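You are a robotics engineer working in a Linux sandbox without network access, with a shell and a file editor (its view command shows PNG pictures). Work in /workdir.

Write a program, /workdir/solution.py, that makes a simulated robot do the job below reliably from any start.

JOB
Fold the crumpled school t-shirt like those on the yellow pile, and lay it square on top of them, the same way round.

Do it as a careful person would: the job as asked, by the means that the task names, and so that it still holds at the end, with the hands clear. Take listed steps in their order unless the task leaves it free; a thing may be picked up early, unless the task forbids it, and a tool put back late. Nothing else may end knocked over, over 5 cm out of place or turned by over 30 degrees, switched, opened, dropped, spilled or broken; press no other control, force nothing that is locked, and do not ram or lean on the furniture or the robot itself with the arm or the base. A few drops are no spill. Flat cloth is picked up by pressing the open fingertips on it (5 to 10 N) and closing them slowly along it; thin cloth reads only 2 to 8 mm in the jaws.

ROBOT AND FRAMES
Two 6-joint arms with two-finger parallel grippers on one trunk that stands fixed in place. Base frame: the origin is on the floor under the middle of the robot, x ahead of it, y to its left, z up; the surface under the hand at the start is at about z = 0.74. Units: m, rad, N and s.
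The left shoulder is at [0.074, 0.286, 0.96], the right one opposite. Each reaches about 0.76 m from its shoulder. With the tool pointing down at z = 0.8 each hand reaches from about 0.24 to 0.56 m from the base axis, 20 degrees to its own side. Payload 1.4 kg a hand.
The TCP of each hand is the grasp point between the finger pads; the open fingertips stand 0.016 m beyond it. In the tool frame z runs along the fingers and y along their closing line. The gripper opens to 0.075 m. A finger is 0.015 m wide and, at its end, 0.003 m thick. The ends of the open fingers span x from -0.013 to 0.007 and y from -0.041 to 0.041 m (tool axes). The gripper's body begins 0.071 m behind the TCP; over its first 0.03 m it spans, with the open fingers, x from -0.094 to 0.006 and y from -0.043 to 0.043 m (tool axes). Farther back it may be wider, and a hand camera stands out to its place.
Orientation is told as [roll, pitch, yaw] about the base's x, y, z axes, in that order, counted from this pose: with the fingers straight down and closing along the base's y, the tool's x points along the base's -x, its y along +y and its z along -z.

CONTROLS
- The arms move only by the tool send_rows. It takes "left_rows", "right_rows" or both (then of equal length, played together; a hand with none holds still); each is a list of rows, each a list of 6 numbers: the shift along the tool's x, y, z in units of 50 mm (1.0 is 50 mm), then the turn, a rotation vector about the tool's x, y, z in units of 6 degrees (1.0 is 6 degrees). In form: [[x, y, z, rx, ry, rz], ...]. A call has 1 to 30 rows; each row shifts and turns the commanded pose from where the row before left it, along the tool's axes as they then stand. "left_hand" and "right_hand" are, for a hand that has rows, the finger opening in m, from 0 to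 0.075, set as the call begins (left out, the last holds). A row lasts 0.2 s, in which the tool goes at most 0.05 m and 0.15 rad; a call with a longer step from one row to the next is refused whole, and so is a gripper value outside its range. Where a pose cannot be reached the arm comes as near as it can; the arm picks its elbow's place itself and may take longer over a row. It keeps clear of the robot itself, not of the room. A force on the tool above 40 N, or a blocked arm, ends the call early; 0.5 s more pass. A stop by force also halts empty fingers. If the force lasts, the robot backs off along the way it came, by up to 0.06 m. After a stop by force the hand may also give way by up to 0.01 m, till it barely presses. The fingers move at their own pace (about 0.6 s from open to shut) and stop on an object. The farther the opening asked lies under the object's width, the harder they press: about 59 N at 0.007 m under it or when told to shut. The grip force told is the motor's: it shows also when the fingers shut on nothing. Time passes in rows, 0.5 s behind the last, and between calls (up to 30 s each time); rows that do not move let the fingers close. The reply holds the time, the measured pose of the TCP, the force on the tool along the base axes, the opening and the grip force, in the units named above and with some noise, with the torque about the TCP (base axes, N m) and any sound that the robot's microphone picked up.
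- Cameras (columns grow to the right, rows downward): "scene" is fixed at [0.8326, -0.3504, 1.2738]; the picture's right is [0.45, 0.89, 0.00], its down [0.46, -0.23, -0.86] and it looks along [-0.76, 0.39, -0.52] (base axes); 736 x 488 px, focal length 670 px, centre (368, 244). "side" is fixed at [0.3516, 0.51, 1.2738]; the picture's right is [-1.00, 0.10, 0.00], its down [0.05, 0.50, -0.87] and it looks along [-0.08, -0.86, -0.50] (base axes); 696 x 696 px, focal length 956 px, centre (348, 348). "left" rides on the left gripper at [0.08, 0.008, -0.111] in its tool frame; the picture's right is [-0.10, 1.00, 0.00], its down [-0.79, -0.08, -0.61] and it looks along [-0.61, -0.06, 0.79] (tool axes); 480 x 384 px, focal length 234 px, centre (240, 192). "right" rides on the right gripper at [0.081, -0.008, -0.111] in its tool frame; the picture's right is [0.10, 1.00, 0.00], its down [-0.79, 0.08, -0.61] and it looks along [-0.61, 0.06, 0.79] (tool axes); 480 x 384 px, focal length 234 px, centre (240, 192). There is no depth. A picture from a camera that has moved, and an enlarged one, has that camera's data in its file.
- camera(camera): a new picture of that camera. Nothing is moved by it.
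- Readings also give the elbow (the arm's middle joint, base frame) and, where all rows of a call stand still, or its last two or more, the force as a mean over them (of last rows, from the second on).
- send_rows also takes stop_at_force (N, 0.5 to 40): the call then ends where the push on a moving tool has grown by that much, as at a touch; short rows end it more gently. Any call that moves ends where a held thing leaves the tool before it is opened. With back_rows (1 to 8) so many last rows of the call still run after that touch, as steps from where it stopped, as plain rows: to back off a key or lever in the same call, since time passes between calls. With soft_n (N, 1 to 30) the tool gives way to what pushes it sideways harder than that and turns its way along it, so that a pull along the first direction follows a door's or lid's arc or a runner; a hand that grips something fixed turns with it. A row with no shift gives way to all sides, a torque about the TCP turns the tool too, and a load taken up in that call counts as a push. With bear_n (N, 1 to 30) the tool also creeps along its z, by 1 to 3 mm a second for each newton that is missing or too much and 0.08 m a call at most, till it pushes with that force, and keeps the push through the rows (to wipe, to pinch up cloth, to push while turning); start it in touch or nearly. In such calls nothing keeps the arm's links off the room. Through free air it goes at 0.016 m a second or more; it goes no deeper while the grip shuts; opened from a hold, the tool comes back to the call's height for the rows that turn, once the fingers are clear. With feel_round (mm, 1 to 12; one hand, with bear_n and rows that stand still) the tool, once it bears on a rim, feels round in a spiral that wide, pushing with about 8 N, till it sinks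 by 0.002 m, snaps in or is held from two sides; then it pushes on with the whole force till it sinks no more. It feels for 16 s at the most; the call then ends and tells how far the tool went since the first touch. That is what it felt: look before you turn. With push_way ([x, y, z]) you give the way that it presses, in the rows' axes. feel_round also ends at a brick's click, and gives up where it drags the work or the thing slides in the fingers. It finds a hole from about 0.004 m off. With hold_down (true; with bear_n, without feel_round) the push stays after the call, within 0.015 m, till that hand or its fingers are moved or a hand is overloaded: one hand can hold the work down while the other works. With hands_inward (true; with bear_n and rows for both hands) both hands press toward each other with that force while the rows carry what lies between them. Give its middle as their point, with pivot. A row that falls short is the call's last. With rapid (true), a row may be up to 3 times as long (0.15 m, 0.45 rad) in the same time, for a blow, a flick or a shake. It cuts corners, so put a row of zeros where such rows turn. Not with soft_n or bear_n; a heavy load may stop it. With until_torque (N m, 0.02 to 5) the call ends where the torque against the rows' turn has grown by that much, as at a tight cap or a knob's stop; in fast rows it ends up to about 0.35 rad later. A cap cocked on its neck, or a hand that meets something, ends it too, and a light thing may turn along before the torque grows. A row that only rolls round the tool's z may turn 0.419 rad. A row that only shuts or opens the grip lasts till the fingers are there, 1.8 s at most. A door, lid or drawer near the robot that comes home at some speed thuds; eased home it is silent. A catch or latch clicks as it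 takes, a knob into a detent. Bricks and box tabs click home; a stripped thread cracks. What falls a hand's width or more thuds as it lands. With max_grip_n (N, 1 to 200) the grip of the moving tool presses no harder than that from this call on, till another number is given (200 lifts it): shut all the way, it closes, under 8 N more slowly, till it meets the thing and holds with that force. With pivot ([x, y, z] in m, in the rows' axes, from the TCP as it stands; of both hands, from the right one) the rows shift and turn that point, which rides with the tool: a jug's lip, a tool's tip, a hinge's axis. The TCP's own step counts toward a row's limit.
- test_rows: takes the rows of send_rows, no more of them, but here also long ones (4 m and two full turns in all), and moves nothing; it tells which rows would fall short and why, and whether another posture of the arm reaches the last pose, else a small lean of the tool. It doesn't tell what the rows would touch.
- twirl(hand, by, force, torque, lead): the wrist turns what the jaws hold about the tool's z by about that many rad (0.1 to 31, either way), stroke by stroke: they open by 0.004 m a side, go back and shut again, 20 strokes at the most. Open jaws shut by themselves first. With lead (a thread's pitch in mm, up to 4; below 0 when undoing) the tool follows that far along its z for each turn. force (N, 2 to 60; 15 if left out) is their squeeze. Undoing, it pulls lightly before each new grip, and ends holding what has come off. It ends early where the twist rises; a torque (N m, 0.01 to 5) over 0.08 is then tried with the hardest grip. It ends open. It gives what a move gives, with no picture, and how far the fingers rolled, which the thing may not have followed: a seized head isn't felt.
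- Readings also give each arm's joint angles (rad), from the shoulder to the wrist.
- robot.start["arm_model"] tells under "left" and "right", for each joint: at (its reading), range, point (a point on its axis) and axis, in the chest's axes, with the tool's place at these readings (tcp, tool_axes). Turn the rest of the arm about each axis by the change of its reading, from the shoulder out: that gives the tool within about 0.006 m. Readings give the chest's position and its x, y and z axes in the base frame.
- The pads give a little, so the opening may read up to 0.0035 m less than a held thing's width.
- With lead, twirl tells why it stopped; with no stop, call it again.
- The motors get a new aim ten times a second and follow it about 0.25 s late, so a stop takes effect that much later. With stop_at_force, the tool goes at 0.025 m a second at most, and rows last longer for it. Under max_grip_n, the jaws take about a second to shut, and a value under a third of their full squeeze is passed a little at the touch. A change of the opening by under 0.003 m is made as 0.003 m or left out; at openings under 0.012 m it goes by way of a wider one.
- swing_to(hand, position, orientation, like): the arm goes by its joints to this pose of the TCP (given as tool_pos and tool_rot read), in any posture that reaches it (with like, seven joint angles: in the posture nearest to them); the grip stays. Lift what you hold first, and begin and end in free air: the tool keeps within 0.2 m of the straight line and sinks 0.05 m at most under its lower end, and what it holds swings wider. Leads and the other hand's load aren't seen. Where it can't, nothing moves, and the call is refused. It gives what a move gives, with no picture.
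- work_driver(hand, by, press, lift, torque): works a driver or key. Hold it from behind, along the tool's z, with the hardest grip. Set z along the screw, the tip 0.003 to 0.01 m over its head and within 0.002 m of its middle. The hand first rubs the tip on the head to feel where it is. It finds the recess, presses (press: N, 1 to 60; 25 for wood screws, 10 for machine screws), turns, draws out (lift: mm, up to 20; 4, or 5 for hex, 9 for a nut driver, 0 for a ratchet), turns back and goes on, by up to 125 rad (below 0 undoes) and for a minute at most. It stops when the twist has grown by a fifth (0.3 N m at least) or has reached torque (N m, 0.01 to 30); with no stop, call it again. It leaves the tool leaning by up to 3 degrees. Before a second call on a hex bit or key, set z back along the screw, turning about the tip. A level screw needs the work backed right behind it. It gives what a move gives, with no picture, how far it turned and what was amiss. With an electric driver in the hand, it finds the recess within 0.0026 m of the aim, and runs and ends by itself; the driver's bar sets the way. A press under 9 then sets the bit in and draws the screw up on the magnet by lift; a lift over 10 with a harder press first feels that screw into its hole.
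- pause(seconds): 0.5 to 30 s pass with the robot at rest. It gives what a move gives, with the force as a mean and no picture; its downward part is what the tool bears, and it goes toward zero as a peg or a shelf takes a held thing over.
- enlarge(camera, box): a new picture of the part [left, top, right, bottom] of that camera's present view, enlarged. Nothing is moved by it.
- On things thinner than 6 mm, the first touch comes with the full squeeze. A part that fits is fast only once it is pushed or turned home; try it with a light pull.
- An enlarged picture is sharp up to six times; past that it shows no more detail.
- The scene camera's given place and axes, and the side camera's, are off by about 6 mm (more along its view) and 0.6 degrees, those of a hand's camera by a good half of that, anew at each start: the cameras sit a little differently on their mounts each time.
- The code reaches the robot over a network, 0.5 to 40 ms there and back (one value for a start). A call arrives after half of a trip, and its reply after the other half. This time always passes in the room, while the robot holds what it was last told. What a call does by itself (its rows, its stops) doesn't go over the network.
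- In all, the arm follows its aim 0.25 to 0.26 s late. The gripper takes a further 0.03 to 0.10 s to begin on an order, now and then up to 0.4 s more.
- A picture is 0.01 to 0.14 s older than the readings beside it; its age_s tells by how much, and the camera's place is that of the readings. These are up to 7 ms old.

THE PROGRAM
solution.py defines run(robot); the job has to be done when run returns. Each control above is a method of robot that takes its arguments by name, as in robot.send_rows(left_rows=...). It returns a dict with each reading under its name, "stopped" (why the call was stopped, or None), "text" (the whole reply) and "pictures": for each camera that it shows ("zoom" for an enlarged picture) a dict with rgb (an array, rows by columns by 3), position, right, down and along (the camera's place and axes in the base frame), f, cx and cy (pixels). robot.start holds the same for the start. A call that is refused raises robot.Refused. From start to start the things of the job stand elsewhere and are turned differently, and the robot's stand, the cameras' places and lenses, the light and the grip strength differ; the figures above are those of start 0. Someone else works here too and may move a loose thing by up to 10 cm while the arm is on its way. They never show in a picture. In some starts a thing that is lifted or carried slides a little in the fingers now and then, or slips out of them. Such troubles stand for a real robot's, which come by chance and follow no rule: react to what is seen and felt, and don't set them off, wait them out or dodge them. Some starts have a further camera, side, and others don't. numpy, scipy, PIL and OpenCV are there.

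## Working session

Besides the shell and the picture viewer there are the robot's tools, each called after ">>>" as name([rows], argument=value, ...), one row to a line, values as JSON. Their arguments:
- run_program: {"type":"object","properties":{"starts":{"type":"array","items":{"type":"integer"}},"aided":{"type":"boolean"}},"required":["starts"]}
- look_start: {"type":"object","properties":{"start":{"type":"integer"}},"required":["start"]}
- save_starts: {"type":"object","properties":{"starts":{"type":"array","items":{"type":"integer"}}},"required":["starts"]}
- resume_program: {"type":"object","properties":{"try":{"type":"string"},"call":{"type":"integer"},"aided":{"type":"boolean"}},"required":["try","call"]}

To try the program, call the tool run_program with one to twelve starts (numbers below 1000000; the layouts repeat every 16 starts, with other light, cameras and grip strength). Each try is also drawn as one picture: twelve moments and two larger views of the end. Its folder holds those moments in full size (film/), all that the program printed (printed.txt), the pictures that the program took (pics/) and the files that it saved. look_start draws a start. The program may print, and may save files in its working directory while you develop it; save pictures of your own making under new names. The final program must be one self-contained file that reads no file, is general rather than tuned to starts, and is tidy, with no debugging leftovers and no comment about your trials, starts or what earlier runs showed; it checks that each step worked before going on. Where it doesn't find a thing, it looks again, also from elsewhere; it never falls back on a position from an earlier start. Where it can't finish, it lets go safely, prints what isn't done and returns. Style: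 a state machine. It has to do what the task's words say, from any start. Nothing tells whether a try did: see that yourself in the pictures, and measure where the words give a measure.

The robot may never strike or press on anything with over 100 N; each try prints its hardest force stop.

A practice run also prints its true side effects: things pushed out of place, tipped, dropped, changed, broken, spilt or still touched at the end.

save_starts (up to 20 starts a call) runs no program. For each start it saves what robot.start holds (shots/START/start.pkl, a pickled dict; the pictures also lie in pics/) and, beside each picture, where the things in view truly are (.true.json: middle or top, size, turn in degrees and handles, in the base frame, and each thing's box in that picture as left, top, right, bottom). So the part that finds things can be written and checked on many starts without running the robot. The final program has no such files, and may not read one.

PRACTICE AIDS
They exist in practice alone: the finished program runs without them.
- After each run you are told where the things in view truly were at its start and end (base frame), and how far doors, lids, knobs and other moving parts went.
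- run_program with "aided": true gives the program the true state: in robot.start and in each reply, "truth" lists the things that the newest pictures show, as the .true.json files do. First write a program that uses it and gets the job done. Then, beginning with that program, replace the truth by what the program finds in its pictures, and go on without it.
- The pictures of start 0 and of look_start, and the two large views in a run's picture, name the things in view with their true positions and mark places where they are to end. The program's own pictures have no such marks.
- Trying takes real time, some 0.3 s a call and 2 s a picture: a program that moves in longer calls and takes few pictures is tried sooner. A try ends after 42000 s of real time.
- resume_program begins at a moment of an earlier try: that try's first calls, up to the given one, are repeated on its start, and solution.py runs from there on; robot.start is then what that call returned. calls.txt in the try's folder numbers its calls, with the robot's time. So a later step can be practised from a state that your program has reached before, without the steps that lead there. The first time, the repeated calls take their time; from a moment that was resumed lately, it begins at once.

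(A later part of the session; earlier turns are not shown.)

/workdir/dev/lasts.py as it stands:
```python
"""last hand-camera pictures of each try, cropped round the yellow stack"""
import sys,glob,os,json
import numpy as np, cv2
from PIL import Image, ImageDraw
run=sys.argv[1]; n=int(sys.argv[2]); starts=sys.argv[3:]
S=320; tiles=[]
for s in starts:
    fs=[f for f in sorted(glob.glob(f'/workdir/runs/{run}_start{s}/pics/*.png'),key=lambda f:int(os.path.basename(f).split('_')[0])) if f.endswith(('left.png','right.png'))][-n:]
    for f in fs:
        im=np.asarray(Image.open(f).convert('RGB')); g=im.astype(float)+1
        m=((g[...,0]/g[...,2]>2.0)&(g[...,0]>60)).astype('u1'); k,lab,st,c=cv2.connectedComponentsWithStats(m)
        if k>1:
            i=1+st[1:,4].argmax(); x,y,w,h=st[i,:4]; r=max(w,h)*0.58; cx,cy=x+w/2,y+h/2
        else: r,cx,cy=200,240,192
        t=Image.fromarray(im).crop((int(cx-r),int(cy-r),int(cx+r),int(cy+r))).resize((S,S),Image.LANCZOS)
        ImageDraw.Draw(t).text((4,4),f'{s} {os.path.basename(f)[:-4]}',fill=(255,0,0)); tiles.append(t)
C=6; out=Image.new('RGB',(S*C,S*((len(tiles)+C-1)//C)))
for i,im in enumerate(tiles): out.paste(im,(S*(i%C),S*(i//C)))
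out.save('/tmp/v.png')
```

>>> run_program(starts=[111,112,113,114,115,117,118,119,120,121,122,140])

```text
start 111: the program ran to its end; ended at 279 s after 165 calls; force stops 0; side effects: none; picture: runs/043_start111/film.png
truly, at the start (base frame, m): yellow school t-shirt middle [0.419, -0.011, 0.77], its own corners (two of the hem, then the upper outer ends) [[0.392, 0.014, 0.741], [0.424, 0.063, 0.742], [0.392, 0.036, 0.763], [0.45, -0.025, 0.741]], the middle of its top edge [0.475, 0.034, 0.743], 21% lying open; folded school t-shirt middle [0.305, -0.415, 0.771], turned -89.0 degrees; folded school t-shirt middle [0.315, -0.411, 0.75], turned -91.0 degrees
truly, at the end (base frame, m): yellow school t-shirt middle [0.301, -0.418, 0.794], its own corners (two of the hem, then the upper outer ends) [[0.39, -0.384, 0.792], [0.392, -0.426, 0.792], [0.34, -0.452, 0.801], [0.341, -0.449, 0.802]], the middle of its top edge [0.412, -0.417, 0.783], 27% lying open; folded school t-shirt middle [0.305, -0.415, 0.771], turned -89.0 degrees; folded school t-shirt middle [0.315, -0.411, 0.75], turned -91.0 degrees
the shirt lies folded on the pile

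start 112: the program ran to its end; ended at 382 s after 248 calls; force stops 0; side effects: none; picture: runs/043_start112/film.png
truly, at the start (base frame, m): yellow school t-shirt middle [0.441, -0.003, 0.77], its own corners (two of the hem, then the upper outer ends) [[0.405, 0.003, 0.741], [0.405, 0.061, 0.742], [0.392, 0.022, 0.763], [0.475, 0.002, 0.741]], the middle of its top edge [0.464, 0.065, 0.743], 21% lying open; folded school t-shirt middle [0.355, -0.465, 0.771], turned -89.0 degrees; folded school t-shirt middle [0.365, -0.461, 0.75], turned -91.0 degrees
truly, at the end (base frame, m): yellow school t-shirt middle [0.379, -0.462, 0.793], its own corners (two of the hem, then the upper outer ends) [[0.472, -0.414, 0.782], [0.476, -0.504, 0.785], [0.423, -0.453, 0.787], [0.405, -0.482, 0.792]], the middle of its top edge [0.484, -0.473, 0.775], 27% lying open; folded school t-shirt middle [0.347, -0.465, 0.771], turned -89.0 degrees; folded school t-shirt middle [0.364, -0.461, 0.75], turned -91.0 degrees
the shirt lies folded on the pile

start 113: the program ran to its end; ended at 392 s after 226 calls; force stops 0; side effects: none; picture: runs/043_start113/film.png
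truly, at the start (base frame, m): yellow school t-shirt middle [0.442, -0.376, 0.77], its own corners (two of the hem, then the upper outer ends) [[0.41, -0.358, 0.741], [0.43, -0.303, 0.742], [0.405, -0.336, 0.763], [0.475, -0.383, 0.741]], the middle of its top edge [0.487, -0.32, 0.743], 21% lying open
truly, at the end (base frame, m): yellow school t-shirt middle [0.347, -0.722, 0.793], its own corners (two of the hem, then the upper outer ends) [[0.443, -0.673, 0.789], [0.448, -0.763, 0.791], [0.397, -0.681, 0.794], [0.382, -0.741, 0.788]], the middle of its top edge [0.455, -0.716, 0.783], 27% lying open; folded school t-shirt middle [0.355, -0.715, 0.771], turned -89.0 degrees; folded school t-shirt middle [0.365, -0.711, 0.75], turned -91.0 degrees
the shirt lies folded on the pile

start 114: the program ran to its end; ended at 437 s after 251 calls; force stops 0; side effects: none; picture: runs/043_start114/film.png
truly, at the start (base frame, m): yellow school t-shirt middle [0.399, -0.025, 0.77], its own corners (two of the hem, then the upper outer ends) [[0.363, -0.025, 0.741], [0.353, 0.032, 0.742], [0.347, -0.009, 0.763], [0.432, -0.014, 0.741]], the middle of its top edge [0.411, 0.046, 0.743], 21% lying open; folded school t-shirt middle [0.305, -0.415, 0.771], turned -89.0 degrees; folded school t-shirt middle [0.315, -0.411, 0.75], turned -91.0 degrees
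truly, at the end (base frame, m): yellow school t-shirt middle [0.303, -0.406, 0.792], its own corners (two of the hem, then the upper outer ends) [[0.401, -0.336, 0.782], [0.387, -0.441, 0.793], [0.348, -0.373, 0.787], [0.346, -0.459, 0.798]], the middle of its top edge [0.414, -0.408, 0.783], 29% lying open; folded school t-shirt middle [0.304, -0.415, 0.771], turned -89.0 degrees; folded school t-shirt middle [0.315, -0.411, 0.75], turned -91.0 degrees
the shirt lies folded on the pile

start 115: the program ran to its end; ended at 606 s after 347 calls; force stops 0; side effects: none; picture: runs/043_start115/film.png
truly, at the start (base frame, m): yellow school t-shirt middle [0.411, -0.283, 0.77], its own corners (two of the hem, then the upper outer ends) [[0.375, -0.275, 0.741], [0.378, -0.217, 0.742], [0.364, -0.256, 0.763], [0.445, -0.278, 0.741]], the middle of its top edge [0.437, -0.215, 0.743], 21% lying open
truly, at the end (base frame, m): yellow school t-shirt middle [0.3, -0.71, 0.794], its own corners (two of the hem, then the upper outer ends) [[0.396, -0.64, 0.783], [0.382, -0.75, 0.789], [0.324, -0.701, 0.787], [0.347, -0.758, 0.797]], the middle of its top edge [0.411, -0.718, 0.783], 29% lying open; folded school t-shirt middle [0.305, -0.715, 0.771], turned -89.0 degrees; folded school t-shirt middle [0.315, -0.71, 0.75], turned -91.0 degrees
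the folds are not neat
the shirt lies folded on the pile

start 117: the program ran to its end; ended at 946 s after 559 calls; force stops 0; side effects: none; picture: runs/043_start117/film.png
truly, at the start (base frame, m): yellow school t-shirt middle [0.5, -0.33, 0.77], its own corners (two of the hem, then the upper outer ends) [[0.464, -0.323, 0.741], [0.465, -0.264, 0.742], [0.452, -0.303, 0.763], [0.533, -0.325, 0.741]], the middle of its top edge [0.524, -0.262, 0.743], 21% lying open
truly, at the end (base frame, m): yellow school t-shirt middle [0.409, -0.671, 0.792], its own corners (two of the hem, then the upper outer ends) [[0.476, -0.592, 0.785], [0.5, -0.727, 0.787], [0.474, -0.616, 0.79], [0.458, -0.677, 0.786]], the middle of its top edge [0.523, -0.665, 0.778], 30% lying open; folded school t-shirt middle [0.404, -0.665, 0.771], turned -89.0 degrees; folded school t-shirt middle [0.415, -0.66, 0.75], turned -91.0 degrees
the folds are not neat
the shirt does not lie neatly on the pile
the shirt lies folded on the pile

start 118: the program ran to its end; ended at 408 s after 233 calls; force stops 0; side effects: none; picture: runs/043_start118/film.png
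truly, at the start (base frame, m): yellow school t-shirt middle [0.447, -0.181, 0.77], its own corners (two of the hem, then the upper outer ends) [[0.416, -0.163, 0.741], [0.437, -0.108, 0.742], [0.411, -0.141, 0.763], [0.481, -0.188, 0.741]], the middle of its top edge [0.493, -0.126, 0.743], 21% lying open; folded school t-shirt middle [0.405, -0.515, 0.771], turned -89.0 degrees; folded school t-shirt middle [0.415, -0.511, 0.75], turned -91.0 degrees
truly, at the end (base frame, m): yellow school t-shirt middle [0.403, -0.515, 0.792], its own corners (two of the hem, then the upper outer ends) [[0.492, -0.452, 0.789], [0.491, -0.532, 0.795], [0.454, -0.478, 0.788], [0.437, -0.527, 0.791]], the middle of its top edge [0.514, -0.515, 0.778], 29% lying open; folded school t-shirt middle [0.398, -0.515, 0.771], turned -89.0 degrees; folded school t-shirt middle [0.415, -0.511, 0.75], turned -91.0 degrees
the shirt lies folded on the pile

start 119: the program ran to its end; ended at 297 s after 176 calls; force stops 0; side effects: none; picture: runs/043_start119/film.png
truly, at the start (base frame, m): yellow school t-shirt middle [0.448, -0.061, 0.77], its own corners (two of the hem, then the upper outer ends) [[0.414, -0.047, 0.741], [0.426, 0.01, 0.742], [0.406, -0.026, 0.763], [0.482, -0.062, 0.741]], the middle of its top edge [0.485, 0.001, 0.743], 21% lying open; folded school t-shirt middle [0.405, -0.415, 0.771], turned -89.0 degrees; folded school t-shirt middle [0.415, -0.41, 0.75], turned -91.0 degrees
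truly, at the end (base frame, m): yellow school t-shirt middle [0.399, -0.41, 0.794], its own corners (two of the hem, then the upper outer ends) [[0.49, -0.37, 0.79], [0.487, -0.427, 0.792], [0.447, -0.392, 0.793], [0.452, -0.437, 0.79]], the middle of its top edge [0.513, -0.422, 0.783], 28% lying open; folded school t-shirt middle [0.405, -0.414, 0.771], turned -89.0 degrees; folded school t-shirt middle [0.415, -0.41, 0.75], turned -91.0 degrees
the shirt lies folded on the pile

start 120: the program ran to its end; ended at 397 s after 246 calls; force stops 0; side effects: none; picture: runs/043_start120/film.png
truly, at the start (base frame, m): yellow school t-shirt middle [0.459, 0.008, 0.77], its own corners (two of the hem, then the upper outer ends) [[0.429, 0.029, 0.741], [0.454, 0.082, 0.742], [0.426, 0.052, 0.763], [0.492, -0.001, 0.741]], the middle of its top edge [0.509, 0.06, 0.743], 21% lying open; folded school t-shirt middle [0.405, -0.315, 0.771], turned -89.0 degrees; folded school t-shirt middle [0.415, -0.311, 0.75], turned -91.0 degrees
truly, at the end (base frame, m): yellow school t-shirt middle [0.402, -0.31, 0.793], its own corners (two of the hem, then the upper outer ends) [[0.496, -0.262, 0.789], [0.492, -0.34, 0.791], [0.455, -0.286, 0.787], [0.445, -0.325, 0.79]], the middle of its top edge [0.511, -0.293, 0.783], 30% lying open; folded school t-shirt middle [0.405, -0.315, 0.771], turned -89.0 degrees; folded school t-shirt middle [0.415, -0.311, 0.75], turned -91.0 degrees
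the shirt lies folded on the pile

start 121: the program ran to its end; ended at 406 s after 230 calls; force stops 0; side effects: none; picture: runs/043_start121/film.png
truly, at the start (base frame, m): yellow school t-shirt middle [0.317, 0.301, 0.77], its own corners (two of the hem, then the upper outer ends) [[0.285, 0.318, 0.741], [0.304, 0.374, 0.742], [0.279, 0.34, 0.763], [0.351, 0.296, 0.741]], the middle of its top edge [0.361, 0.359, 0.743], 21% lying open; folded school t-shirt middle [0.305, -0.115, 0.771], turned -89.0 degrees; folded school t-shirt middle [0.315, -0.111, 0.75], turned -91.0 degrees
truly, at the end (base frame, m): yellow school t-shirt middle [0.304, -0.112, 0.793], its own corners (two of the hem, then the upper outer ends) [[0.371, -0.066, 0.792], [0.384, -0.123, 0.792], [0.368, -0.067, 0.799], [0.354, -0.129, 0.793]], the middle of its top edge [0.421, -0.138, 0.786], 29% lying open; folded school t-shirt middle [0.304, -0.12, 0.771], turned -89.0 degrees; folded school t-shirt middle [0.315, -0.111, 0.75], turned -91.0 degrees
the shirt lies folded on the pile

start 122: the program ran to its end; ended at 968 s after 532 calls; force stops 0; side effects: none; picture: runs/043_start122/film.png
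truly, at the start (base frame, m): yellow school t-shirt middle [0.418, -0.277, 0.77], its own corners (two of the hem, then the upper outer ends) [[0.388, -0.255, 0.741], [0.414, -0.203, 0.742], [0.385, -0.233, 0.763], [0.451, -0.287, 0.741]], the middle of its top edge [0.469, -0.226, 0.743], 21% lying open
truly, at the end (base frame, m): yellow school t-shirt middle [0.411, -0.714, 0.793], its own corners (two of the hem, then the upper outer ends) [[0.508, -0.68, 0.789], [0.506, -0.773, 0.791], [0.432, -0.696, 0.798], [0.437, -0.709, 0.795]], the middle of its top edge [0.517, -0.713, 0.782], 28% lying open; folded school t-shirt middle [0.404, -0.715, 0.771], turned -88.0 degrees; folded school t-shirt middle [0.415, -0.71, 0.75], turned -91.0 degrees
setback: the shirt is out of reach
the folds are not neat
setback: a move fell short
the shirt lies folded on the pile

start 140: the program ran to its end; ended at 383 s after 245 calls; force stops 0; side effects: none; picture: runs/043_start140/film.png
truly, at the start (base frame, m): yellow school t-shirt middle [0.502, 0.113, 0.77], its own corners (two of the hem, then the upper outer ends) [[0.465, 0.109, 0.742], [0.449, 0.165, 0.742], [0.448, 0.124, 0.763], [0.533, 0.128, 0.741]], the middle of its top edge [0.505, 0.185, 0.743], 21% lying open; folded school t-shirt middle [0.686, -0.254, 0.771], turned -44.0 degrees
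truly, at the end (base frame, m): yellow school t-shirt middle [0.682, -0.255, 0.793], its own corners (two of the hem, then the upper outer ends) [[0.715, -0.141, 0.791], [0.782, -0.198, 0.795], [0.728, -0.201, 0.787], [0.728, -0.28, 0.798]], the middle of its top edge [0.761, -0.203, 0.792], 27% lying open; small wash basket middle [0.283, 0.651, 0.777], turned -39.0 degrees
the shirt lies folded on the pile
```

```bash
cd /workdir; python dev/lasts.py 043 3 111 112 113 114 115 117 118 119 120 121 122 140; cp /tmp/v.png /tmp/v1.png; cat dev/filmends.py; python dev/filmends.py 043 111 112 113 114 115 117 118 119 120 121 122 140
```

```text
import sys
from PIL import Image, ImageDraw
run=sys.argv[1]; starts=sys.argv[2:]; W,H=480,300
out=Image.new('RGB',(W*4,H*((len(starts)+3)//4)))
for i,s in enumerate(starts):
    im=Image.open(f'/workdir/runs/{run}_start{s}/film.png').convert('RGB').crop((640,600,1280,1000)).resize((W,H),Image.LANCZOS)
    ImageDraw.Draw(im).text((4,4),s,fill=(255,0,0)); out.paste(im,(W*(i%4),H*(i//4)))
out.save('/tmp/v.png')
```

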